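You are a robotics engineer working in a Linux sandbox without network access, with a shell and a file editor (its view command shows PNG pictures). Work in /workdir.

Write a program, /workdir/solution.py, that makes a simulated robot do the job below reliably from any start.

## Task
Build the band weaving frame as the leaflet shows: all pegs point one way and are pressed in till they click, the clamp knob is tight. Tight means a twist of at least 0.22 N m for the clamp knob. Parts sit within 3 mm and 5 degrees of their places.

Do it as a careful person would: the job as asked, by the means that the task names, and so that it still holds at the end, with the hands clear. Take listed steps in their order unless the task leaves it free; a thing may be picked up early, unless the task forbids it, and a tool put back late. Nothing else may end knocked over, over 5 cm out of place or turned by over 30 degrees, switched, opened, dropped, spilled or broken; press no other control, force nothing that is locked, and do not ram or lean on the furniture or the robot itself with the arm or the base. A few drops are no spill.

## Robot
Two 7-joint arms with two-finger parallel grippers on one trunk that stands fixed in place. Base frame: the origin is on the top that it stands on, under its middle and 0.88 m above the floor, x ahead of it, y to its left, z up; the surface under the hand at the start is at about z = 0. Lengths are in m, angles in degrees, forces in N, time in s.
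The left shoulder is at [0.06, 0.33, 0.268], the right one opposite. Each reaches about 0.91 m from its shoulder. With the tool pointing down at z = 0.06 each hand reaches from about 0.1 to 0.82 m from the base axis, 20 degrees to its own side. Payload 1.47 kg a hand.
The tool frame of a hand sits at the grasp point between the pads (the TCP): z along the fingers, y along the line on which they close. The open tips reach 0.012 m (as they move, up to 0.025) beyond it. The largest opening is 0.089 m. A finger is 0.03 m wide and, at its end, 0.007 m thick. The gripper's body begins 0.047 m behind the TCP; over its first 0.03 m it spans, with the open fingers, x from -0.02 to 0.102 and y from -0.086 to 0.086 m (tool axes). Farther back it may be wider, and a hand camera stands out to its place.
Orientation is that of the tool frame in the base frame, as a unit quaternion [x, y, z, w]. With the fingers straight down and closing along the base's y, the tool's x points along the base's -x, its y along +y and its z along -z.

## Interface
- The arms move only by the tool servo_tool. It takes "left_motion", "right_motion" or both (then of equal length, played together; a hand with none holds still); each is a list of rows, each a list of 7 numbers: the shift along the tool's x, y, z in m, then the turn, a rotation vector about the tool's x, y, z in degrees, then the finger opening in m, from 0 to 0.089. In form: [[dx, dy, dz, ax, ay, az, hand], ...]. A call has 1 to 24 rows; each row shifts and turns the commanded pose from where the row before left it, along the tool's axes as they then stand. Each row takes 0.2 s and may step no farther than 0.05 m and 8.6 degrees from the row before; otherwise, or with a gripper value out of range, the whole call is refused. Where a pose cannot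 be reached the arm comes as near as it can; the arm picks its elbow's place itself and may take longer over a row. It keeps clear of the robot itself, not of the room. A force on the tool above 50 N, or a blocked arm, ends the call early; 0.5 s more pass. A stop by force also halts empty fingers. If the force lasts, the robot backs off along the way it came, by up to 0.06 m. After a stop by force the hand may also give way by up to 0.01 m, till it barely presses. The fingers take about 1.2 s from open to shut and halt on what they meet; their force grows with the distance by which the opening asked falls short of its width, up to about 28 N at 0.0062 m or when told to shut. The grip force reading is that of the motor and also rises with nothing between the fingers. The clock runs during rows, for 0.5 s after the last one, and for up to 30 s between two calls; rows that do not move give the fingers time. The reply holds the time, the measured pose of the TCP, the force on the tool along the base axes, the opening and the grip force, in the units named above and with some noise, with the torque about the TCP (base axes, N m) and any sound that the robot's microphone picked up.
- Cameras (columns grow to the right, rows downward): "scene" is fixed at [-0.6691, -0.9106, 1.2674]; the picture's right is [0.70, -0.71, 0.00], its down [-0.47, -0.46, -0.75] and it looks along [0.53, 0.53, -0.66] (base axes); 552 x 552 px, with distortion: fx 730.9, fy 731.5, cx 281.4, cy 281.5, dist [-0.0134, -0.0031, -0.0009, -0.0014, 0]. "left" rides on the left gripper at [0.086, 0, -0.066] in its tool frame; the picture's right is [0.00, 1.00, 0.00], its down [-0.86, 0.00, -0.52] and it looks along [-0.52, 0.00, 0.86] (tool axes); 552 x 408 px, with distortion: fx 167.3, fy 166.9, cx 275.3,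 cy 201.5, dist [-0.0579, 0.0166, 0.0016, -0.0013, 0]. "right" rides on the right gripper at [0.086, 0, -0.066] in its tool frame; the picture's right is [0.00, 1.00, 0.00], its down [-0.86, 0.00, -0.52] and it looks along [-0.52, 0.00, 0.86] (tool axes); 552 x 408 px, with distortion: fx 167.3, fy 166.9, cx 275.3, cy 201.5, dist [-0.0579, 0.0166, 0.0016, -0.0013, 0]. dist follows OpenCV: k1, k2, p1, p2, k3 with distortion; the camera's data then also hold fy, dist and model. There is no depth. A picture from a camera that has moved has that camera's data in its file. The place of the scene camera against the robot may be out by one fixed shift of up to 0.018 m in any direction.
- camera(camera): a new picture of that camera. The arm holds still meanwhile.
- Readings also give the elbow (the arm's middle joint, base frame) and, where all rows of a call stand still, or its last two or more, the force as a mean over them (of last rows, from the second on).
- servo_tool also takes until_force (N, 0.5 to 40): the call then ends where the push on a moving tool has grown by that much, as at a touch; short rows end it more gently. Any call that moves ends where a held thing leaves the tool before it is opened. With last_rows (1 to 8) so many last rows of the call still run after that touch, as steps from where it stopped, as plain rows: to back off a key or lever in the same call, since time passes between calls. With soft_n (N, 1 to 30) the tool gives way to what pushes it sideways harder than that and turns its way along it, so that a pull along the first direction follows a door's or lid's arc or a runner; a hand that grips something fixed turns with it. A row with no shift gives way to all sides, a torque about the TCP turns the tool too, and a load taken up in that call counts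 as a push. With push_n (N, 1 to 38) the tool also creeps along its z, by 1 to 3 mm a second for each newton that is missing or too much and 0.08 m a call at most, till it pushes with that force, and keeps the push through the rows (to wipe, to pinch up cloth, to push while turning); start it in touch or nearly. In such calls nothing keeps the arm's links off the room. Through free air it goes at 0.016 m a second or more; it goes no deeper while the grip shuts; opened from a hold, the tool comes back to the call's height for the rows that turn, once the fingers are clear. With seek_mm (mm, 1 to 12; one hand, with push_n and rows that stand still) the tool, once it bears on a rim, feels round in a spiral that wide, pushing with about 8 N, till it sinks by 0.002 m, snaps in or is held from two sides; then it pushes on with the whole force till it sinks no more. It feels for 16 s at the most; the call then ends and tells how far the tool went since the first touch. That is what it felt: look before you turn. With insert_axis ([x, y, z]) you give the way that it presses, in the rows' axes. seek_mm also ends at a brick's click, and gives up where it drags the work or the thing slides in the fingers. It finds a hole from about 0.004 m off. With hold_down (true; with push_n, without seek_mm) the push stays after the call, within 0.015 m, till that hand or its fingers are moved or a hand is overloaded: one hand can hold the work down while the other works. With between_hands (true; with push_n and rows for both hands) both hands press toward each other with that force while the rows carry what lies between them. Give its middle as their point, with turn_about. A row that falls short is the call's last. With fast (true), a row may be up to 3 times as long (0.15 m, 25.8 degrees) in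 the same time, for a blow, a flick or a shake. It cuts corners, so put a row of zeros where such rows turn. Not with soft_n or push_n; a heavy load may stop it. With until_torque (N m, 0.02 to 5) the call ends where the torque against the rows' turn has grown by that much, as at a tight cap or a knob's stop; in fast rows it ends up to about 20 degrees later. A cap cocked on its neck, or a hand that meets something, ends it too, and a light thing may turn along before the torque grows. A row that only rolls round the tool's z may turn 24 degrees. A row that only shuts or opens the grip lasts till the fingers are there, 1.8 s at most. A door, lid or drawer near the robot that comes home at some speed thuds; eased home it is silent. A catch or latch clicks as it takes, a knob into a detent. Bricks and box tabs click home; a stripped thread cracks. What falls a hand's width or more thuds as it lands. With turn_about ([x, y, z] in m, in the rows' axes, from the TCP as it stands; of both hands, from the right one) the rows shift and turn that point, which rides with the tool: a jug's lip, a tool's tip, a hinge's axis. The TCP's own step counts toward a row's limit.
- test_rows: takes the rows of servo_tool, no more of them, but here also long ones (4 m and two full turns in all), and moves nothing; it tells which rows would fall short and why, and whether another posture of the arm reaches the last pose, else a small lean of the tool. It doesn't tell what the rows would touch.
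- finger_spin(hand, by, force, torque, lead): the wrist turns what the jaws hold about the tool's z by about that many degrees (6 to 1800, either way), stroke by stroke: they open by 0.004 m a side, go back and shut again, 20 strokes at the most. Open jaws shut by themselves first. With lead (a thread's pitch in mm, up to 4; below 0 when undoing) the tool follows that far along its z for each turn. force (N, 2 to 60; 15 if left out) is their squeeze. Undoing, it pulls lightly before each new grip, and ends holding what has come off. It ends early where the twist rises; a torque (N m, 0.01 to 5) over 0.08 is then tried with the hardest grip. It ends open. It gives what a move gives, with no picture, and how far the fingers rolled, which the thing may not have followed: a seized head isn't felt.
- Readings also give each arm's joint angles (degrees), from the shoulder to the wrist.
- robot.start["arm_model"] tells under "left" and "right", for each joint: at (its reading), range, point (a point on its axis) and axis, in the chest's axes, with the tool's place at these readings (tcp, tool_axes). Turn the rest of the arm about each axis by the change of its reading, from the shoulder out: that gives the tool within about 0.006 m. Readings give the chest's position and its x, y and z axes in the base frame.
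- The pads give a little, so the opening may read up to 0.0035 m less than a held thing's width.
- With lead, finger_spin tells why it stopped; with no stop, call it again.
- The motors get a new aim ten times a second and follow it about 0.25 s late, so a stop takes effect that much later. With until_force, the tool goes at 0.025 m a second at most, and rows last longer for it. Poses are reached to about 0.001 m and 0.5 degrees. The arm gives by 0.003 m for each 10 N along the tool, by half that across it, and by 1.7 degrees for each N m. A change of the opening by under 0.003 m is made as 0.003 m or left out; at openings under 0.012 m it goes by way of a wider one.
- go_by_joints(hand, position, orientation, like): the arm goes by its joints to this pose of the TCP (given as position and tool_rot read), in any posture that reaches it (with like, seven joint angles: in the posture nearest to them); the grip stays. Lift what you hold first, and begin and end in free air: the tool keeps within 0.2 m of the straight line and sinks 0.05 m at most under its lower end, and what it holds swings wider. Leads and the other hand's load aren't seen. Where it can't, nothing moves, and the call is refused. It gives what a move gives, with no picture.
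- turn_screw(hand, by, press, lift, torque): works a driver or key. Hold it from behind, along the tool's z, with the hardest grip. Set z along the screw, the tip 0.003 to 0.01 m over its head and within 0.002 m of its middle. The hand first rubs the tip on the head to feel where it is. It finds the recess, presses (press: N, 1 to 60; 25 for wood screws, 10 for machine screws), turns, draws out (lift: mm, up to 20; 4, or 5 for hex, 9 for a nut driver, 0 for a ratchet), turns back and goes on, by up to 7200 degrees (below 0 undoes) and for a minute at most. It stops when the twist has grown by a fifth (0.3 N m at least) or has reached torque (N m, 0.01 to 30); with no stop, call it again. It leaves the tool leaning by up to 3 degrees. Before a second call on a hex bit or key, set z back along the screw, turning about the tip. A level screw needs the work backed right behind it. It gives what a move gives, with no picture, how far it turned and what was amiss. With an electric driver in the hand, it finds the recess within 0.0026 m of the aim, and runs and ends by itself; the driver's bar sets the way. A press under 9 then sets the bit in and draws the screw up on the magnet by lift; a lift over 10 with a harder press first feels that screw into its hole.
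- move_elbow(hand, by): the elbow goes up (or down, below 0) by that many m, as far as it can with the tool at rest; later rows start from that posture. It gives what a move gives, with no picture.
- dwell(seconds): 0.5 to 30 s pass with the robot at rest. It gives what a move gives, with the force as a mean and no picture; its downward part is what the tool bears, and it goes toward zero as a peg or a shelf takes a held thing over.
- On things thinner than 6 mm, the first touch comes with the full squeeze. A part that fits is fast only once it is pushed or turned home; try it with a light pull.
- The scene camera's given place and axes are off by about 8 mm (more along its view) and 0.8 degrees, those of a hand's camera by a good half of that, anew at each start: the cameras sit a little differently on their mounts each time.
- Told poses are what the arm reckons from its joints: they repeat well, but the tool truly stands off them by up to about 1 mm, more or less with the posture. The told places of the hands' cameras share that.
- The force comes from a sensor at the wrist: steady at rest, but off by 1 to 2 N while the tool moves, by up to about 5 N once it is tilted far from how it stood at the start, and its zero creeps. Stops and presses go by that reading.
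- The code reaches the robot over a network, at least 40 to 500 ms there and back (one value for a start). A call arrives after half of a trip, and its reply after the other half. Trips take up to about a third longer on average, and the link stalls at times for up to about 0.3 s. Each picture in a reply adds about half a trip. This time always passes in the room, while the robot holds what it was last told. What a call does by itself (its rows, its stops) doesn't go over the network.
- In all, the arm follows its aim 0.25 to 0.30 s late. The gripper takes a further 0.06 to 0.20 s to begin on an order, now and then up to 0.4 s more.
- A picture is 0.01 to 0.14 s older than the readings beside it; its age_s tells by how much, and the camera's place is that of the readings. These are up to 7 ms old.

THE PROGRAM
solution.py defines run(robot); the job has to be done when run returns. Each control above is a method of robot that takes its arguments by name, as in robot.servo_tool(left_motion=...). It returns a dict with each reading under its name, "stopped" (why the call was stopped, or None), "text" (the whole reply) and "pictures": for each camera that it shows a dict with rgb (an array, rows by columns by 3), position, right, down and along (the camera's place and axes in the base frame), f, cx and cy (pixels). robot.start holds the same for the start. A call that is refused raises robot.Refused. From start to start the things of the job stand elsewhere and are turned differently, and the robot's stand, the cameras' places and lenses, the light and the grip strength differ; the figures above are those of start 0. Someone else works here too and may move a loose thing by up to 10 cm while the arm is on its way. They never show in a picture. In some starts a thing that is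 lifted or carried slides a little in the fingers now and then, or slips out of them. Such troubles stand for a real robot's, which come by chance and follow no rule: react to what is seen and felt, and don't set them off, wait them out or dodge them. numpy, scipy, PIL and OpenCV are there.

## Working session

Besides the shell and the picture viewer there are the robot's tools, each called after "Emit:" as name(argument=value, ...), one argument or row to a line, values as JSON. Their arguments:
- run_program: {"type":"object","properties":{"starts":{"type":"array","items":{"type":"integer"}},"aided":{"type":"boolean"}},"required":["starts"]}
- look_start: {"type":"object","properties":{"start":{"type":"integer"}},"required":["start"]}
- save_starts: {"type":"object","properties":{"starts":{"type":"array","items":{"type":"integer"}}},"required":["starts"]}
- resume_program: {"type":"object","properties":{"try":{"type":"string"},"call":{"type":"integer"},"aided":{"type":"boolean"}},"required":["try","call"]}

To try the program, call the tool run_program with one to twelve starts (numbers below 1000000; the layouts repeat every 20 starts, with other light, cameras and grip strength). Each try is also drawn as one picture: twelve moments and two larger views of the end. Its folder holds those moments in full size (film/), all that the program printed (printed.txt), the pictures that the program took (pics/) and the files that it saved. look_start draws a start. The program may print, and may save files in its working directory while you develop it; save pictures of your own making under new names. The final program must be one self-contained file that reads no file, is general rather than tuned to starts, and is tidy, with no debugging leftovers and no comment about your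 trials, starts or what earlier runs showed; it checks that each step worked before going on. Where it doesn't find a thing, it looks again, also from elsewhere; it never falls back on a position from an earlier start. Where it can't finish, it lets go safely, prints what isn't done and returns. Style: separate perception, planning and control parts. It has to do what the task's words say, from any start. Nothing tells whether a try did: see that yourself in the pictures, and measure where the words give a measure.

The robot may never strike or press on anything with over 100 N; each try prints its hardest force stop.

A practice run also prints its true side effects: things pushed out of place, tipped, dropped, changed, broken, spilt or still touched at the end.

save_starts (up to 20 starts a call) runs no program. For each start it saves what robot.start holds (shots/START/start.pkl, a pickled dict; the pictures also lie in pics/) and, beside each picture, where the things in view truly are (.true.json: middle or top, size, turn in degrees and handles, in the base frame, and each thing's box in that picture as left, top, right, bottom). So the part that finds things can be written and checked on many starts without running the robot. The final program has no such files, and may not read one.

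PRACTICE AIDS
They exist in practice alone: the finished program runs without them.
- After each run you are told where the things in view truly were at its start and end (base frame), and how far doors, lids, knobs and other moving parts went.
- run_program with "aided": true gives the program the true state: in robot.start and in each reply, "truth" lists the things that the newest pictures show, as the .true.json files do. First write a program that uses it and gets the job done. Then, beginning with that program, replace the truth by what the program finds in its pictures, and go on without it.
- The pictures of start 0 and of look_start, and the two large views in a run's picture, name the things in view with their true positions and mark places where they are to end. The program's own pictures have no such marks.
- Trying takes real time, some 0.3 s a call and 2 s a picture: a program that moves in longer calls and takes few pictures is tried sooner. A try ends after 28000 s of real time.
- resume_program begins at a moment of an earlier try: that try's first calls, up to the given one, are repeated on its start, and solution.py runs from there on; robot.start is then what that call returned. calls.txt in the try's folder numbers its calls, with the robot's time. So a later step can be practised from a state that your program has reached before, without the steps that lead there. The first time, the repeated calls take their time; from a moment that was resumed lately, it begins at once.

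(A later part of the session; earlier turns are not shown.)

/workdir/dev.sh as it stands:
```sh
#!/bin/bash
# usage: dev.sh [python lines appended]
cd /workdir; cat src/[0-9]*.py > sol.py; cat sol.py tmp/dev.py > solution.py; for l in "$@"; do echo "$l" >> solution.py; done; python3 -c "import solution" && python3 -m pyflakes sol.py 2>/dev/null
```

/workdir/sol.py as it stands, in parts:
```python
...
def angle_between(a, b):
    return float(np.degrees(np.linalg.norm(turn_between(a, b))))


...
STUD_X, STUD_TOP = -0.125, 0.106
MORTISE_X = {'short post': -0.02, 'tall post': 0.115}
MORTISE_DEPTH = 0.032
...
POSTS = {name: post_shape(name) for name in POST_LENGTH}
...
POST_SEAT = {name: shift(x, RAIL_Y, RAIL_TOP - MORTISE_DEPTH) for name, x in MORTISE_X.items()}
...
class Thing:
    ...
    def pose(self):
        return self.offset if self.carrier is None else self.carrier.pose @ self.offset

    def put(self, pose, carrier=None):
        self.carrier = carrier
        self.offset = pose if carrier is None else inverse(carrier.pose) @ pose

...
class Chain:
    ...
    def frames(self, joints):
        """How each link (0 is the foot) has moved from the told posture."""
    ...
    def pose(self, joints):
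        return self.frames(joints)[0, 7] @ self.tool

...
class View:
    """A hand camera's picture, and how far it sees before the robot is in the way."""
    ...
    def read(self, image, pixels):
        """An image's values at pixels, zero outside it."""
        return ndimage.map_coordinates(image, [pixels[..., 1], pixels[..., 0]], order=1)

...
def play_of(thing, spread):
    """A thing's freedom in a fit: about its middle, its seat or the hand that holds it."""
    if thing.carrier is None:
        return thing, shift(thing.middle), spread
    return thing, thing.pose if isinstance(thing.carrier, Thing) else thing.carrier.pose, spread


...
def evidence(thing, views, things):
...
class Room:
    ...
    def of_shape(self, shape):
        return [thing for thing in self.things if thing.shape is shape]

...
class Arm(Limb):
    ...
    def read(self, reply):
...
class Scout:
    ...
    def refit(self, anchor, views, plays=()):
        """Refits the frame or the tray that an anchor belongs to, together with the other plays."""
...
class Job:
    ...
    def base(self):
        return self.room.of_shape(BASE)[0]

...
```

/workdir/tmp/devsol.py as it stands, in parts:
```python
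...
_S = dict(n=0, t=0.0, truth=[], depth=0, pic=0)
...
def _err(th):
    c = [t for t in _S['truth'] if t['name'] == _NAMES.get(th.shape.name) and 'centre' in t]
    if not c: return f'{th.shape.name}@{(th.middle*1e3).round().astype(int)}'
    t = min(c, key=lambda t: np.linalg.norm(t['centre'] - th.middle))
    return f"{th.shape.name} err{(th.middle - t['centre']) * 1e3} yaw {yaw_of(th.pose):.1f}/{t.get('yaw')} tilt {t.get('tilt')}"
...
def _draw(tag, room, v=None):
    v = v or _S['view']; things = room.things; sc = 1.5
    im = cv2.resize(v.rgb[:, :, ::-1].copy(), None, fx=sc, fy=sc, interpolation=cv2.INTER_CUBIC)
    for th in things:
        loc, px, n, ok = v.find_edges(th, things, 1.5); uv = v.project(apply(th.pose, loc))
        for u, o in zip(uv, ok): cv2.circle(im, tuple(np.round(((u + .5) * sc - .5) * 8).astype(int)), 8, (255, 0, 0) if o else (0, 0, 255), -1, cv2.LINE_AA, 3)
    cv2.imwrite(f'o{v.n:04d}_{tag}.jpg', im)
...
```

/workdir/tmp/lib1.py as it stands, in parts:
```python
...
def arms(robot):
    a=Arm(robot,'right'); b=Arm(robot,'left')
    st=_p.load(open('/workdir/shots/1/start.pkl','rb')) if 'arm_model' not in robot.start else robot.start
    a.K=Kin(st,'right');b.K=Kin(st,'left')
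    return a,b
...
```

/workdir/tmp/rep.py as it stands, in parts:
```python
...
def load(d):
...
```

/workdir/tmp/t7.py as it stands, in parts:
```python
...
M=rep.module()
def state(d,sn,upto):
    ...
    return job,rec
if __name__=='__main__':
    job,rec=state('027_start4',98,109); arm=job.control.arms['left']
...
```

Emit:
run_program(
  starts=[17],
  aided=true,
)

```text
start 17: the program ran to its end; ended at 100 s after 58 calls; force stops 0; side effects: none; picture: runs/031_start17/film.png
truly, at the start (base frame, m): weaving frame base middle [0.244, -0.068, 0.053], turned 0.0 degrees; short frame post middle [0.187, -0.215, 0.01], turned -82.0 degrees; tall frame post middle [0.27, -0.325, 0.01], turned -82.0 degrees; tension block middle [0.316, 0.124, 0.018], turned 38.0 degrees; brass washer middle [0.21, 0.27, 0.019], turned -90.0 degrees; warp peg middle [0.221, 0.421, 0.024], turned -90.0 degrees; dark heddle peg middle [0.221, 0.375, 0.024], turned -90.0 degrees; warp peg middle [0.221, 0.329, 0.024], turned -90.0 degrees; warp peg middle [0.341, 0.421, 0.024], turned -90.0 degrees; warp peg middle [0.341, 0.375, 0.024], turned -90.0 degrees; warp peg middle [0.341, 0.329, 0.024], turned -90.0 degrees; warp peg middle [0.341, 0.283, 0.024], turned -90.0 degrees; clamp knob middle [0.21, 0.2, 0.018], turned -90.0 degrees; weaving frame leaflet middle [0.53, 0.045, 0.133], turned -90.0 degrees; stapler arm middle [0.23, 0.49, 0.041], turned to -0.0 degrees (shut 0.0, open 9.0); mount board card middle [0.45, 0.42, 0.002], turned -90.0 degrees
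truly, at the end (base frame, m): weaving frame base middle [0.259, -0.01, 0.053], turned 2.0 degrees; short frame post middle [0.187, -0.215, 0.01], turned -82.0 degrees; tall frame post middle [0.27, -0.325, 0.01], turned -82.0 degrees; tension block middle [0.316, 0.124, 0.018], turned 38.0 degrees; brass washer middle [0.21, 0.27, 0.019], turned -90.0 degrees; warp peg middle [0.221, 0.421, 0.024], turned -90.0 degrees; dark heddle peg middle [0.221, 0.375, 0.024], turned -90.0 degrees; warp peg middle [0.221, 0.329, 0.024], turned -90.0 degrees; warp peg middle [0.341, 0.421, 0.024], turned -90.0 degrees; warp peg middle [0.341, 0.375, 0.024], turned -90.0 degrees; warp peg middle [0.341, 0.329, 0.024], turned -90.0 degrees; warp peg middle [0.341, 0.283, 0.024], turned -90.0 degrees; clamp knob middle [0.21, 0.2, 0.018], turned -90.0 degrees; rolled tape measure middle [0.39, -0.25, 0.009], turned 90.0 degrees; weaving frame leaflet middle [0.53, 0.045, 0.133], turned -90.0 degrees; stapler arm middle [0.23, 0.49, 0.041], turned to -0.0 degrees (shut 0.0, open 9.0)
truly, parts that move: stapler arm turns from 0 (shut) to 9 (open) degrees: -0 at the start, -0 to -0 on the way, -0 at the end; kitchen scale tare button slides from 0 (shut) to 2 (open) mm: -0 at the start, -0 to -0 on the way, -0 at the end; gummed tape dispenser lever turns from 0 (shut) to 65 (open) degrees: -0 at the start, -0 to -0 on the way, -0 at the end
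       ~^^^^^^^^^^^^^^^
  File "solution.py", line 1879, in survey
    views += self.calibrate(views)
             ~~~~~~~~~~~~~~^^^^^^^
  File "solution.py", line 1862, in calibrate
    raise Trouble('the pictures of the base do not agree')
<run_path>.Trouble: the pictures of the base do not agree

calls 58 real 116s cpu 8s
```

```bash
cd /workdir; grep " X " runs/031_start17/log.txt | cut -c1-170; tail -3 runs/031_start17/log.txt
```

```text
    raise Trouble('the pictures of the base do not agree')
<run_path>.Trouble: the pictures of the base do not agree
```

```bash
cd /workdir; sed -i 's/c=job.control; job.scout.survey(); job.surveyed=True; /c=job.control; job.attempt("x", lambda: None); /' tmp/x1.py; sed -i 's/^    job.fitter.pick(pk)/    job.attempt("p", lambda: job.fitter.pick(min([p for t in pegs for p in job.planner.picks(arm,t,GRIPS[WARP_PEG][4:10])],key=lambda p:p.cost)))/' tmp/x1.py; ./dev.sh "$(cat tmp/x1.py)"; head -3 tmp/x1.py
```

```text
def _exp(job):
    c=job.control; job.attempt("x", lambda: None); arm=c.arms['left']
    pegs=job.room.of_shape(WARP_PEG)
```

Emit:
run_program(
  starts=[17],
  aided=true,
)

```text
start 17: the program ran to its end; ended at 373 s after 201 calls; force stops 0; side effects: none; picture: runs/032_start17/film.png
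truly, at the start (base frame, m): weaving frame base middle [0.244, -0.068, 0.053], turned 0.0 degrees; short frame post middle [0.187, -0.215, 0.01], turned -82.0 degrees; tall frame post middle [0.27, -0.325, 0.01], turned -82.0 degrees; tension block middle [0.316, 0.124, 0.018], turned 38.0 degrees; brass washer middle [0.21, 0.27, 0.019], turned -90.0 degrees; warp peg middle [0.221, 0.421, 0.024], turned -90.0 degrees; dark heddle peg middle [0.221, 0.375, 0.024], turned -90.0 degrees; warp peg middle [0.221, 0.329, 0.024], turned -90.0 degrees; warp peg middle [0.341, 0.421, 0.024], turned -90.0 degrees; warp peg middle [0.341, 0.375, 0.024], turned -90.0 degrees; warp peg middle [0.341, 0.329, 0.024], turned -90.0 degrees; warp peg middle [0.341, 0.283, 0.024], turned -90.0 degrees; clamp knob middle [0.21, 0.2, 0.018], turned -90.0 degrees; weaving frame leaflet middle [0.53, 0.045, 0.133], turned -90.0 degrees; stapler arm middle [0.23, 0.49, 0.041], turned to -0.0 degrees (shut 0.0, open 9.0); mount board card middle [0.45, 0.42, 0.002], turned -90.0 degrees
truly, at the end (base frame, m): weaving frame base middle [0.236, -0.005, 0.053], turned 1.0 degrees; short frame post middle [0.187, -0.215, 0.01], turned -82.0 degrees; tall frame post middle [0.27, -0.325, 0.01], turned -82.0 degrees; tension block middle [0.316, 0.124, 0.018], turned 38.0 degrees; brass washer middle [0.21, 0.27, 0.019], turned -90.0 degrees; warp peg middle [0.221, 0.421, 0.024], turned -90.0 degrees; dark heddle peg middle [0.221, 0.375, 0.024], turned -90.0 degrees; warp peg middle [0.221, 0.329, 0.024], turned -90.0 degrees; warp peg middle [0.341, 0.421, 0.024], turned -90.0 degrees; warp peg middle [0.341, 0.375, 0.024], turned -90.0 degrees; warp peg middle [0.341, 0.329,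 0.024], turned -90.0 degrees; warp peg middle [0.341, 0.283, 0.024], turned -90.0 degrees; clamp knob middle [0.21, 0.2, 0.018], turned -90.0 degrees; gummed tape dispenser lever middle [0.155, 0.772, 0.186], turned to -0.0 degrees (shut 0.0, open 65.0); bag sealer plug middle [0.393, -0.67, 0.085], turned -90.0 degrees; stapler arm middle [0.23, 0.49, 0.041], turned to -0.0 degrees (shut 0.0, open 9.0)
truly, parts that move: stapler arm turns from 0 (shut) to 9 (open) degrees: -0 at the start, -0 to -0 on the way, -0 at the end; kitchen scale tare button slides from 0 (shut) to 2 (open) mm: -0 at the start, -0 to -0 on the way, -0 at the end; gummed tape dispenser lever turns from 0 (shut) to 65 (open) degrees: -0 at the start, -0 to -0 on the way, -0 at the end
x: the pictures of the base do not agree
calls 201 real 450s cpu 45s
```

```bash
cd /workdir; d=$(ls -d runs/0* | tail -1); grep " X " $d/log.txt | cut -c1-170; tail -3 $d/log.txt
```

```text
 148    276 X empty [-64 -30   1 118   1  92   0] [-67 -31   2 124 -29  58 -18] [-66 -31   2 124 -29  58 -18]
 149    278 X empty [-66 -31   2 124 -29  58 -18] [-72 -32   2 129 -61  24 -35] [-69 -32   0 129 -63  25 -34]
 150    279 X empty [-69 -32   0 129 -63  25 -34] [-76 -34   3 136 -89  -9 -55] [-72 -34   1 136 -91  -7 -55]
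 151    281 X empty [-72 -34   1 136 -91  -7 -55] [ -74  -34   -1  141 -122  -42  -67] [ -72  -34   -2  141 -123  -41  -66]
 152    283 X empty [ -72  -34   -2  141 -123  -41  -66] [-76 -34   3 136 -89  -9 -55] [-74 -34   2 135 -92  -8 -52]
 153    285 X empty [-74 -34   2 135 -92  -8 -52] [-72 -32   2 129 -61  24 -35] [-72 -32   2 129 -61  24 -35]
 154    286 X empty [-72 -32   2 129 -61  24 -35] [-67 -31   2 124 -29  58 -18] [-68 -31   3 124 -29  58 -18]
 169    317 X load [-64 -30   1 118   0  92  -1] [-67 -31   2 124 -29  58 -18] [-67 -31   2 124 -29  58 -18]
 170    319 X load [-67 -31   2 124 -29  58 -18] [-72 -32   2 129 -61  24 -35] [-70 -32   1 129 -63  25 -34]
 171    319 X load [-70 -32   1 129 -63  25 -34] [-76 -34   3 136 -89  -9 -55] REFUSED
 172    319 X load [-70 -32   1 129 -63  25 -34] [ -74  -34   -1  141 -122  -42  -67] REFUSED
 173    319 X load jump [-70 -32   1 129 -63  25 -34] [ -74  -34   -1  141 -122  -42  -67] REFUSED
 174    319 X load [-70 -32   1 129 -63  25 -34] [-76 -34   3 136 -89  -9 -55] REFUSED
 175    321 X load [-70 -32   1 129 -63  25 -34] [-72 -32   2 129 -61  24 -35] [-70 -32   1 129 -62  25 -34]
 176    323 X load [-70 -32   1 129 -62  25 -34] [-67 -31   2 124 -29  58 -18] [-66 -31   2 124 -29  58 -18]
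 177    324 X  [-66 -31   2 124 -29  58 -18] [-67 -31   2 124 -29  58 -18] [-66 -31   2 124 -29  58 -18]
 178    324 X jump [-66 -31   2 124 -29  58 -18] [ -74  -34   -1  141 -122  -42  -67] REFUSED
 179    326 X  [-66 -31   2 124 -29  58 -18] [-74 -34  -1 141 -20  35 -30] [-74 -34  -2 141 -21  35 -29]
 180    328 X at J5 -20 [-74 -34  -2 141 -21  35 -29] [-74 -34  -1 141 -20 -42 -30] [-74 -34  -1 141 -20 -42 -30]
 181    331 X at J5 -20 [-74 -34  -1 141 -20 -42 -30] [-74 -34  -1 141 -20  35 -30] [-74 -34  -1 141 -20  35 -30]
 182    332 X  [-74 -34  -1 141 -20  35 -30] [-67 -31   2 124 -29  58 -18] [-67 -31   2 124 -29  58 -18]
 183    334 X  [-67 -31   2 124 -29  58 -18] [-72 -32   2 129 -61  24 -35] [-70 -32   1 129 -62  24 -35]
 184    337 X servo [-70 -32   1 129 -62  24 -35] [-76, -34, 3, 136, -89, -9, -55] [-68 -34  -3 136 -91  -5 -55] None
 185    340 X servo [-68 -34  -3 136 -91  -5 -55] [-74, -34, -1, 141, -122, -42, -67] [  -8  -71  -39  161  -54   32 -147] None
 186    343 X servo [  -8  -71  -39  161  -54   32 -147] [-76, -34, 3, 136, -89, -9, -55] [-62 -34  -6 136 -94  -2 -54] None
 187    346 X servo [-62 -34  -6 136 -94  -2 -54] [-72, -32, 2, 129, -61, 24, -35] [-64 -32  -4 128 -66  28 -32] None
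 188    349 X servo [-64 -32  -4 128 -66  28 -32] [-67, -31, 2, 124, -29, 58, -18] [-60 -31  -3 123 -32  60 -16] None
 197    364   feel -> left left[-0.3 -0.1 -2. ] F[-0.7 -0.4  0.6] [0.0s]
 197    364 slide_in -> out 0.0 F[-0.7 -0.4  0.6] [0.0s]
 199    369 feel -> left left[ 0.4  0.  -0.1] F[-0.4 -0.2 -0.1] [0.0s]
```

```bash
cd /workdir/tmp; python3 t18.py >/dev/null; cat > t22.py <<'E'
from t7 import *
rows=pickle.load(open('gbj.pkl','rb'))
job,rec=state('030_start17',576,577)
def sig(ch,q):
    fr=ch.frames(q); tool=fr[:,7]@ch.tool
    ax=np.einsum('njab,jb->nja',fr[:,:7,:3,:3],ch.axes); pt=np.einsum('njab,jb->nja',fr[:,:7,:3,:3],ch.points)+fr[:,:7,:3,3]
    J=np.concatenate([np.cross(ax,tool[:,None,:3,3]-pt),.3*ax],2); return np.linalg.svd(J,compute_uv=False)[:,-1],tool
out=[]
for r in rows:
    if r[5]>8 and r[6]>.008 and (r[7] or abs(r[4][5])<30 or r[3][5]*r[4][5]<0):
        ch=job.control.arms[r[2]].chain; s,t=sig(ch,np.linspace(r[3],r[4],12))
        out.append((s.min(),s[-1],bool(r[7]),r[0],r[1],r[3].round().astype(int),r[4].round().astype(int),t[[0,-1],2,2].round(2).tolist(),round(t[:,2,2].max(),2),round(M.angle_between(t[0],t[-1]))))
out.sort(key=lambda o:o[0])
for o in out[:62]: print(f'{o[0]:.3f} {o[1]:.3f}','REF' if o[2] else 'ok ',*o[3:])
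print([round(o[0],3) for o in out if o[2]])
E
python3 t22.py
```

```text
0.001 0.001 REF 030_start17 611 [ -51  -30   -3  144 -119  -45  -56] [-54 -30  -2 137 -89 -11 -42] [-0.58, -0.28] -0.28 57
0.001 0.001 ok  030_start17 618 [ -49  -30   -4  144 -119  -45  -55] [-52 -30  -3 137 -90 -10 -41] [-0.58, -0.28] -0.28 57
0.002 0.039 REF 030_start17 623 [ -55  -30    0  130 -101  -23  -34] [-57 -30   1 127 -75   6 -26] [-0.23, -0.15] -0.13 46
0.003 0.003 REF 030_start17 645 [ -46  -31   -7  144 -120  -43  -55] [-50 -31  -5 138 -90  -9 -41] [-0.57, -0.28] -0.28 57
0.003 0.040 REF 030_start17 639 [ -54  -30   -1  130 -102  -22  -34] [-56 -30   0 127 -76   6 -25] [-0.23, -0.14] -0.13 46
0.003 0.040 ok  030_start12 168 [  20  -26   -1  134 -101  -25   73] [ 40 -24   0 130 -81   8  80] [-0.35, -0.3] -0.29 24
0.003 0.003 REF 029_start17 324 [ -41  -23    7  152 -119  -30   66] [-16 -22   5 140 -86 -12  29] [-0.75, -0.45] -0.45 32
0.003 0.041 REF 030_start17 607 [-36 -27   0 130 -95 -22 -25] [-43 -28   0 127 -71   6 -19] [-0.23, -0.19] -0.16 47
0.003 0.042 REF 030_start17 616 [-36 -28   0 130 -95 -22 -25] [-42 -28   0 127 -71   7 -19] [-0.23, -0.19] -0.16 47
0.003 0.003 REF 030_start17 653 [ -74  -34    0  141 -122  -42  -66] [-73 -33   1 135 -91  -9 -51] [-0.55, -0.21] -0.21 55
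0.003 0.003 REF 030_start17 635 [ -74  -34   -1  141 -122  -42  -67] [-72 -33   1 135 -91  -9 -51] [-0.55, -0.21] -0.21 55
0.003 0.047 ok  029_start17 327 [-24 -30   8 142 -96 -12  19] [ -4 -37   7 132 -69   7 -31] [-0.4, -0.13] -0.13 34
0.004 0.079 REF 030_start17 619 [-51 -30  -4 136 -94 -10 -38] [-55 -30  -2 131 -60  24 -28] [-0.28, -0.38] -0.26 56
0.004 0.004 ok  030_start17 640 [ -54  -30   -1  130 -102  -22  -34] [-51 -30  -4 136 -94 -10 -38] [-0.23, -0.28] -0.23 14
0.004 0.042 REF 030_start17 643 [-35 -28  -1 130 -95 -21 -26] [-42 -28   0 127 -71   7 -20] [-0.23, -0.19] -0.17 47
0.004 0.031 REF 030_start17 627 [ -50  -29   -5  133 -100  -14  -40] [-44 -31  -2 142 -74   2   9] [-0.27, -0.37] -0.27 72
0.004 0.004 REF 032_start17 171 [-70 -32   1 129 -63  25 -34] [-76 -34   3 136 -89  -9 -55] [-0.3, -0.21] -0.19 56
0.004 0.004 REF 032_start17 174 [-70 -32   1 129 -63  25 -34] [-76 -34   3 136 -89  -9 -55] [-0.3, -0.21] -0.19 56
0.004 0.004 ok  029_start17 326 [ -41  -23    7  152 -119  -30   66] [-23 -30   7 142 -94 -11  18] [-0.75, -0.4] -0.4 49
0.005 0.005 REF 030_start17 631 [ -70  -34   -2  140 -124  -42  -64] [-69 -33  -1 135 -92  -9 -49] [-0.55, -0.21] -0.21 55
0.005 0.005 REF 030_start17 637 [ -74  -34   -1  141 -122  -42  -67] [-71 -33  -1 135 -92  -9 -50] [-0.55, -0.21] -0.21 55
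0.005 0.043 REF 030_start17 605 [-36 -27   0 130 -95 -22 -25] [-19 -24   0 125 -66   7  -4] [-0.23, -0.24] -0.18 48
0.005 0.076 REF 030_start17 641 [-52 -30  -3 136 -96 -11 -35] [-56 -30  -2 130 -64  23 -24] [-0.28, -0.34] -0.24 56
0.005 0.022 ok  030_start17 642 [-52 -30  -3 136 -96 -11 -35] [-36 -28   0 130 -95 -22 -25] [-0.28, -0.23] -0.23 29
0.006 0.075 REF 032_start17 172 [-70 -32   1 129 -63  25 -34] [ -74  -34   -1  141 -122  -42  -67] [-0.3, -0.55] -0.19 108
0.006 0.075 REF 032_start17 173 [-70 -32   1 129 -63  25 -34] [ -74  -34   -1  141 -122  -42  -67] [-0.3, -0.55] -0.19 108
0.006 0.030 REF 030_start17 614 [-37 -26   2 123 -99 -28 -17] [-19 -24   1 123 -69   0   0] [-0.18, -0.16] -0.11 47
0.007 0.060 REF 030_start17 626 [ -50  -29   -5  133 -100  -14  -40] [-53 -27  -3 124 -72  17 -33] [-0.27, -0.21] -0.18 48
0.007 0.035 REF 030_start17 606 [-36 -27   0 130 -95 -22 -25] [-37 -32   0 140 -67   1 -31] [-0.23, -0.32] -0.22 34
0.007 0.012 REF 029_start17 325 [ -41  -23    7  152 -119  -30   66] [-21 -28   7 152 -93  -3  36] [-0.75, -0.57] -0.57 27
0.007 0.050 REF 030_start17 609 [-36 -27   0 130 -95 -22 -25] [-23 -35  -1 138 -60   6  -1] [-0.23, -0.27] -0.18 59
0.008 0.024 REF 030_start17 608 [-36 -27   0 130 -95 -22 -25] [-34 -30   1 139 -70  -5  20] [-0.23, -0.31] -0.23 71
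0.008 0.008 ok  030_start17 625 [ -48  -30   -5  144 -120  -44  -55] [-51 -29  -4 134 -96 -14 -44] [-0.58, -0.27] -0.27 48
0.008 0.059 REF 030_start17 649 [ -50  -28   -5  132 -101  -14  -39] [-53 -27  -4 123 -76  17 -29] [-0.27, -0.18] -0.17 48
0.009 0.009 REF 030_start17 654 [ -74  -34    0  141 -122  -42  -66] [-55 -39  -1 145 -89 -15 -39] [-0.55, -0.26] -0.26 54
0.010 0.010 REF 030_start17 636 [ -74  -34   -1  141 -122  -42  -67] [-55 -39  -1 145 -89 -15 -39] [-0.55, -0.26] -0.26 54
0.011 0.011 ok  030_start17 648 [ -50  -30   -4  134 -113  -32  -41] [ -50  -29   -5  133 -100  -14  -40] [-0.39, -0.27] -0.27 24
0.011 0.075 REF 032_start17 178 [-66 -31   2 124 -29  58 -18] [ -74  -34   -1  141 -122  -42  -67] [-0.76, -0.55] -0.19 158
0.011 0.038 REF 030_start12 697 [ -42  -15    0  148 -124  -18   56] [-24 -15   1 139 -90   9   9] [-0.78, -0.55] -0.55 34
0.012 0.024 ok  030_start12 698 [ -42  -15    0  148 -124  -18   56] [-28 -21   0 152 -96   3  33] [-0.78, -0.65] -0.65 15
0.014 0.014 REF 030_start17 602 [ -53  -30   -1  144 -118  -46  -57] [-32 -25   0 141 -82 -18 -31] [-0.58, -0.39] -0.39 50
0.016 0.033 ok  030_start17 661 [ 17 -26 -35 162  86 -18  30] [ 36 -26 -44 165 120 -16  47] [-0.77, -0.91] -0.77 45
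0.019 0.019 ok  030_start17 660 [  4 -28 -32 159  48 -24  17] [ 20 -27 -38 162  85 -20  31] [-0.51, -0.77] -0.51 46
0.022 0.025 ok  029_start1 297 [ -41  -27   25  146 -132  -24   88] [ -14  -25   15  130 -108   -1   47] [-0.75, -0.29] -0.29 40
0.022 0.022 ok  030_start17 615 [-37 -26   2 123 -99 -28 -17] [-36 -27   0 130 -95 -22 -25] [-0.18, -0.23] -0.18 6
0.023 0.023 ok  030_start17 604 [ -56  -30    2  134 -124  -52  -45] [-37 -27   1 130 -95 -23 -25] [-0.58, -0.23] -0.23 44
0.025 0.067 ok  030_start12 699 [-26 -21  -1 152 -96   3  32] [-14 -27   1 156 -68  23   9] [-0.66, -0.7] -0.65 12
0.025 0.025 ok  030_start12 696 [ -65  -17    3  159 -156  -46  101] [ -45  -16    2  149 -123  -18   55] [-0.96, -0.77] -0.77 52
0.025 0.026 ok  030_start0 188 [  77  -46  -52  158  111  -41 -110] [ 81 -50 -55 161  75 -20 -87] [-0.86, -0.59] -0.59 29
0.026 0.026 ok  030_start17 622 [ -54  -30    1  133 -125  -52  -44] [ -56  -30    1  130 -100  -23  -35] [-0.58, -0.23] -0.23 45
0.026 0.026 ok  030_start17 638 [ -74  -34   -1  141 -122  -42  -67] [ -55  -30    0  130 -101  -23  -34] [-0.55, -0.23] -0.23 44
0.027 0.050 ok  029_start1 298 [ -11  -24   13  131 -107    1   46] [  5 -18   9 129 -81  14   4] [-0.29, -0.38] -0.29 19
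0.028 0.070 ok  030_start0 189 [ 79 -49 -54 162  72 -18 -83] [ 85 -54 -57 165  41   2 -64] [-0.59, -0.46] -0.46 29
0.029 0.029 ok  030_start12 167 [   3  -29   -5  138 -122  -57   67] [  22  -26   -3  134 -102  -24   74] [-0.57, -0.35] -0.35 23
0.034 0.034 ok  030_start17 613 [ -56  -30    3  123 -129  -57  -36] [-38 -27   2 123 -99 -28 -18] [-0.58, -0.18] -0.18 44
0.037 0.037 ok  030_start17 659 [-11 -29 -25 155  16 -28  -1] [  5 -28 -32 158  51 -24  15] [-0.22, -0.51] -0.22 48
0.046 0.046 ok  029_start17 323 [ -65  -24    8  164 -152  -47  103] [ -41  -23    7  152 -119  -29   66] [-0.96, -0.75] -0.75 47
0.047 0.081 ok  029_start17 328 [ -4 -37   7 132 -69   8 -31] [ 14 -21   4 127 -42  24 -59] [-0.13, -0.54] -0.13 26
0.048 0.048 ok  029_start1 296 [ -63  -29   32  160 -160  -46  132] [ -38  -27   23  145 -134  -24   89] [-1.0, -0.75] -0.75 58
0.051 0.079 ok  029_start1 299 [  5 -18  10 130 -80  14   4] [ 22 -11   6 128 -54  27 -38] [-0.39, -0.63] -0.39 29
0.055 0.055 ok  030_start17 658 [-26 -31 -19 151 -18 -31 -18] [-11 -29 -25 155  16 -27  -2] [-0.02, -0.22] -0.02 50
0.060 0.122 ok  032_start17 181 [-74 -34  -1 141 -20 -42 -30] [-74 -34  -1 141 -20  35 -30] [0.39, -0.76] 0.39 77
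[np.float64(0.001), np.float64(0.002), np.float64(0.003), np.float64(0.003), np.float64(0.003), np.float64(0.003), np.float64(0.003), np.float64(0.003), np.float64(0.003), np.float64(0.004), np.float64(0.004), np.float64(0.004), np.float64(0.004), np.float64(0.004), np.float64(0.005), np.float64(0.005), np.float64(0.005), np.float64(0.005), np.float64(0.006), np.float64(0.006), np.float64(0.006), np.float64(0.007), np.float64(0.007), np.float64(0.007), np.float64(0.007), np.float64(0.008), np.float64(0.008), np.float64(0.009), np.float64(0.01), np.float64(0.011), np.float64(0.011), np.float64(0.014)]
```

```bash
cd /workdir/tmp; cat rep.py | head -40; awk '$1>=151 && $1<=200' ../runs/030_start1/log.txt | head -3;  grep -A16 "survey ->" ../runs/030_start1/log.txt | grep "base\|post"; cat > t23.py <<'E'
from t7 import *
def view(job,rec,n):
    last=[r for k,name,kw,r in rec if k<=n and isinstance(r,dict) and name!='camera'][-1]
    for a in job.control.arms.values(): a.read(last)
    k,name,kw,r=[x for x in rec if x[0]==n][0]; arm=job.control.arms[kw['camera']]; pic=r['pictures'][kw['camera']]
    v=M.View(pic,job.scout.mounts[arm],arm,job.room.limbs); v.rgb=pic['rgb']; v.n=n; M._S['truth']=r.get('truth') or last.get('truth'); return v
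if __name__=='__main__':
    job,rec=state('030_start1',121,151); v=view(job,rec,151); base=job.base; post=job.room.of_shape(M.POSTS['short post'])[0]; post.put(base.pose@M.POST_SEAT['short post'],base)
    print(M._err(base),M.evidence(base,[v],job.room.things))
    try: job.scout.refit(base,[v],[M.play_of(post,M.ON_ITS_SEAT)])
    except M.Trouble as e: print(e)
    print(M._err(base),M.evidence(base,[v],job.room.things),M._err(post),M.evidence(post,[v],job.room.things)); M._draw('t',job.room,v)
E
python3 t23.py
```

```text
"""Offline replay of a recorded run: rep.load(dir) -> records; rep.views(dir); rep.replay(dir, upto)"""
import sys,os,pickle,types,cv2,numpy as np
sys.path.insert(0,'/workdir/tmp')
def module():
    src=''.join(open('/workdir/src/'+f).read() for f in sorted(os.listdir('/workdir/src')) if f[0].isdigit())+open('/workdir/tmp/dev.py').read()
    open('/workdir/tmp/devsol.py','w').write(src)
    import devsol; devsol.RECORD=False; return devsol
def load(d):
    out=[]
    with open(f'/workdir/runs/{d}/rec.pkl','rb') as f:
        while True:
            try: n,name,kw,r=pickle.load(f)
            except EOFError: break
            if isinstance(r,dict):
                for p in r['pictures'].values(): p['rgb']=cv2.imdecode(p['rgb'],1)
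            out.append((n,name,kw,r))
    return out
class End(BaseException): pass
class Fake:
    class Refused(Exception): pass
    def __init__(s,rec,upto): s.rec=rec; s.start=rec[0][3]; s.k=0; s.upto=upto
    def __getattr__(s,name):
        def f(**kw):
            s.k+=1
            if s.k>=len(s.rec) or s.rec[s.k][0]>s.upto: raise End('end')
            n,nm,k0,r=s.rec[s.k]
            if nm!=name or k0.get('camera')!=kw.get('camera') or k0.get('hand')!=kw.get('hand'): raise End(f'diverged at {n}: {name} vs {nm}')
            if isinstance(r,str): raise s.Refused(r)
            return r
        return f
def replay(M,d,upto=10**9,resume=None):
    os.makedirs('/workdir/tmp/rep',exist_ok=True); os.chdir('/workdir/tmp/rep'); os.system('rm -f *')
    M._S.update(n=0,depth=0); M.RESUME=resume
    try: M.run(Fake(load(d),upto))
    except End as e: print(e)
    return M._S['job']
def views(M,d,mounts=None):
    rec=load(d); st=rec[0][3]
    if 'arm_model' not in st: st=dict(pickle.load(open(f"/workdir/shots/{int(d.split('start')[1])%20}/start.pkl",'rb')),**st)
    arms={h:M.Arm(st,h) for h in M.HANDS}; mounts=mounts or {h:M.Mount(np.eye(4)) for h in M.HANDS}; V=[]
 151    247 TROUBLE the base is not where it was
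 151    247 survey 
 174    278   take_stock -> missing [] views 5 [0.1s]
                base err[-0.2  0.2 -0.2] yaw 82.0/82.0 tilt 0
                tall post err[ 0.9 -0.5  0.5] yaw -80.7/-81.0 tilt 0
                short post err[ 0.7 -0.3  0.5] yaw -83.1/-83.0 tilt 0
  95    142 === STEP setting the base before the robot
                base err[ 0.   1.  -0.1] yaw 100.4/100.0 tilt 0
                tall post err[ 0.8 -0.5  0.6] yaw -80.8/-81.0 tilt 0
                short post err[0.3 0.5 0.9] yaw 100.4/100.0 tilt 90
 215    334 === STEP the short post
base err[ 0.4  1.3 -0.2] yaw 100.4/100.0 tilt 0 Evidence(sought=33, found=31, closeness=25.262881767231107, colour=0.0)
the base is not where it was
base err[ 0.1  1.1 -0. ] yaw 100.6/100.0 tilt 0 Evidence(sought=33, found=31, closeness=27.624442149455827, colour=0.0) short post err[0.4 0.6 0.9] yaw 100.6/100.0 tilt 90 Evidence(sought=57, found=52, closeness=49.609843797105526, colour=0.821012020111084)
```

```bash
cd /workdir/tmp; cat mont.py | head -20; cd ../runs; python3 ../tmp/mont.py /workdir/tmp/m.png 030_start4/o0487_pick.jpg 030_start4/o0501_sight.jpg 030_start4/o0502_sight.jpg 030_start12/o0243_sight.jpg 030_start12/o0253_sight.jpg 030_start12/o0254_sight.jpg; grep -h "confirm" 030_*/log.txt | grep peg | awk '{print}' | sed 's/.*confirm//' | cut -c1-90
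```

```text
import sys,glob,cv2,numpy as np
def mont(fs,out,cols=3,scale=1.0,rot=True):
    ims=[]
    for f in fs:
        im=cv2.imread(f) if isinstance(f,str) else f
        if rot and im.shape[0]==408: im=im[::-1,::-1].copy()
        if scale!=1: im=cv2.resize(im,None,fx=scale,fy=scale,interpolation=cv2.INTER_CUBIC)
        if isinstance(f,str): cv2.putText(im,f.split('/')[-1][:-4],(5,18),0,0.6,(0,255,255),2)
        ims.append(im)
    H=max(i.shape[0] for i in ims);W=max(i.shape[1] for i in ims)
    rows=(len(ims)+cols-1)//cols
    M=np.zeros((rows*H,cols*W,3),np.uint8)
    for k,im in enumerate(ims): M[k//cols*H:k//cols*H+im.shape[0],k%cols*W:k%cols*W+im.shape[1]]=im
    cv2.imwrite(out,M)
if __name__=='__main__':
    mont(sys.argv[3:],sys.argv[1],int(sys.argv[2]),rot=False)
 True warp peg err[-1.1 -0.4  1. ] yaw -90.1/-90.0 tilt 90 ev49/51,0.96
 True dark peg err[-0.7 -0.2  1.1] yaw -89.5/-90.0 tilt 90 ev50/52,0.99
 True warp peg err[-2.   0.3  1.3] yaw -89.8/-90.0 tilt 90 ev47/53,0.97
 True warp peg err[-2.  -0.1  1.1] yaw -89.9/-90.0 tilt 90 ev49/51,0.97
 True warp peg err[-2.1  0.   1.2] yaw -89.9/-90.0 tilt 90 ev49/51,0.97
 True warp peg err[-1.1 -0.9  1.3] yaw -91.0/-90.0 tilt 90 ev39/46,0.98
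 True warp peg err[ 0.5 -0.1  1.2] yaw -90.3/-90.0 tilt 90 ev59/61,0.97
 True warp peg err[0.  0.6 1.3] yaw -89.0/-89.0 tilt 90 ev47/50,0.95
 True dark peg err[-0.1 -1.   2. ] yaw -88.9/-89.0 tilt 90 ev49/51,0.98
 True warp peg err[-0.7  0.7  0.6] yaw -89.6/-90.0 tilt 90 ev49/50,0.93
 True dark peg err[ 0.5 -0.6  0.7] yaw -89.3/-90.0 tilt 90 ev46/50,0.98
 True warp peg err[-0.4 -0.2  0.5] yaw -89.7/-90.0 tilt 90 ev50/52,0.94
 True warp peg err[-1.   0.5  0.7] yaw -89.5/-89.0 tilt 90 ev44/46,0.92
 True warp peg err[0.2 0.6 0.9] yaw -89.5/-89.0 tilt 90 ev48/50,0.95
 True warp peg err[0.5 0.6 1.3] yaw -89.4/-89.0 tilt 90 ev49/54,0.97
 True warp peg err[-0.8  0.2  0.8] yaw -89.6/-89.0 tilt 90 ev60/61,0.97
 True warp peg err[-0.5  0.5  0.6] yaw -90.1/-90.0 tilt 90 ev46/50,0.93
 True dark peg err[-0.9 -0.9  0.8] yaw -90.6/-90.0 tilt 90 ev50/53,0.98
 True warp peg err[-0.4  0.4  0.3] yaw -89.9/-90.0 tilt 90 ev46/52,0.97
 True warp peg err[-0.6 -1.   0.6] yaw -90.0/-90.0 tilt 90 ev49/50,0.94
 True warp peg err[0.2 0.4 0.6] yaw -89.4/-90.0 tilt 90 ev48/51,0.94
 True warp peg err[ 1.1 -0.4  0.9] yaw -89.9/-90.0 tilt 90 ev47/50,0.95
 True warp peg err[ 0.1 -0.2  1.1] yaw -86.2/-86.0 tilt 90 ev48/50,0.95
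 True dark peg err[-1.4  0.4  0.9] yaw -86.6/-86.0 tilt 90 ev58/58,0.97
 True warp peg err[0.1 0.1 1. ] yaw -86.3/-86.0 tilt 90 ev55/61,0.97
 True warp peg err[-1.4  0.4  6.4] yaw -86.1/-86.0 tilt 90 ev44/50,0.86
 True warp peg err[-0.7 -0.4  0.5] yaw -86.1/-86.0 tilt 90 ev50/50,0.95
 True warp peg err[-0.7 -0.   0.2] yaw -86.3/-86.0 tilt 90 ev57/61,0.97
 True warp peg err[-1.   0.2  1.1] yaw -86.3/-86.0 tilt 90 ev49/52,0.97
 True warp peg err[ 1.  -0.7  0.9] yaw -90.0/-90.0 tilt 90 ev46/50,0.98
 True dark peg err[-2.  -0.5  0.5] yaw -89.6/-90.0 tilt 90 ev52/54,0.75
 True warp peg err[ 0.2 -0.4  0.5] yaw -90.1/-90.0 tilt 90 ev46/52,0.98
 True warp peg err[ 0.6 -0.4  0.7] yaw -90.1/-90.0 tilt 90 ev46/50,0.98
 True warp peg err[ 0.6 -0.5  0.4] yaw -90.4/-90.0 tilt 90 ev47/50,0.98
 True warp peg err[-0.8  0.4  0.8] yaw -90.2/-90.0 tilt 90 ev60/62,0.97Traceback (most recent call last):
  File "/workdir/runs/../tmp/mont.py", line 16, in <module>
    mont(sys.argv[3:],sys.argv[1],int(sys.argv[2]),rot=False)
                                  ~~~^^^^^^^^^^^^^
ValueError: invalid literal for int() with base 10: '030_start4/o0487_pick.jpg'
```

```bash
cd /workdir/runs; python3 ../tmp/mont.py /workdir/tmp/m.png 2 030_start4/o0487_pick.jpg 030_start4/o0502_sight.jpg 030_start12/o0243_sight.jpg 030_start12/o0254_sight.jpg; grep -h "warp peg err" 030_start4/log.txt | sed -n 1,14p | cut -c1-100
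```

```text
                warp peg err[-0.2  0.7  1.2] yaw -86.6/-86.0 tilt 90
                warp peg err[-0.5  0.6  1.1] yaw -86.7/-86.0 tilt 90
                warp peg err[0.2 0.1 1.1] yaw -86.1/-86.0 tilt 90
                warp peg err[-0.1  0.4  0.9] yaw -86.3/-86.0 tilt 90
                warp peg err[0.  0.3 1. ] yaw -86.5/-86.0 tilt 90
                warp peg err[0.1 0.2 0.9] yaw -86.3/-86.0 tilt 90
                warp peg err[-0.4 -3.6  6.3] yaw -90.1/-86.0 tilt 90
                warp peg err[-0.8  1.7  1.3] yaw -86.9/-86.0 tilt 90
                warp peg err[-0.2  1.   1.2] yaw -84.7/-86.0 tilt 90
                warp peg err[-0.3  1.5  0.7] yaw -85.8/-86.0 tilt 90
                warp peg err[-0.2  1.2  1. ] yaw -85.9/-86.0 tilt 90
                warp peg err[-0.2  2.   0.3] yaw -86.2/-86.0 tilt 90
 223    394 confirm True warp peg err[ 0.1 -0.2  1.1] yaw -86.2/-86.0 tilt 90 ev48/50,0.95
 240    422 sight -> warp peg err[-0.2 -0.6  2.4] yaw 100.2/100.0 tilt 90 ev31/52,0.66 slid[-0.8  0.
```

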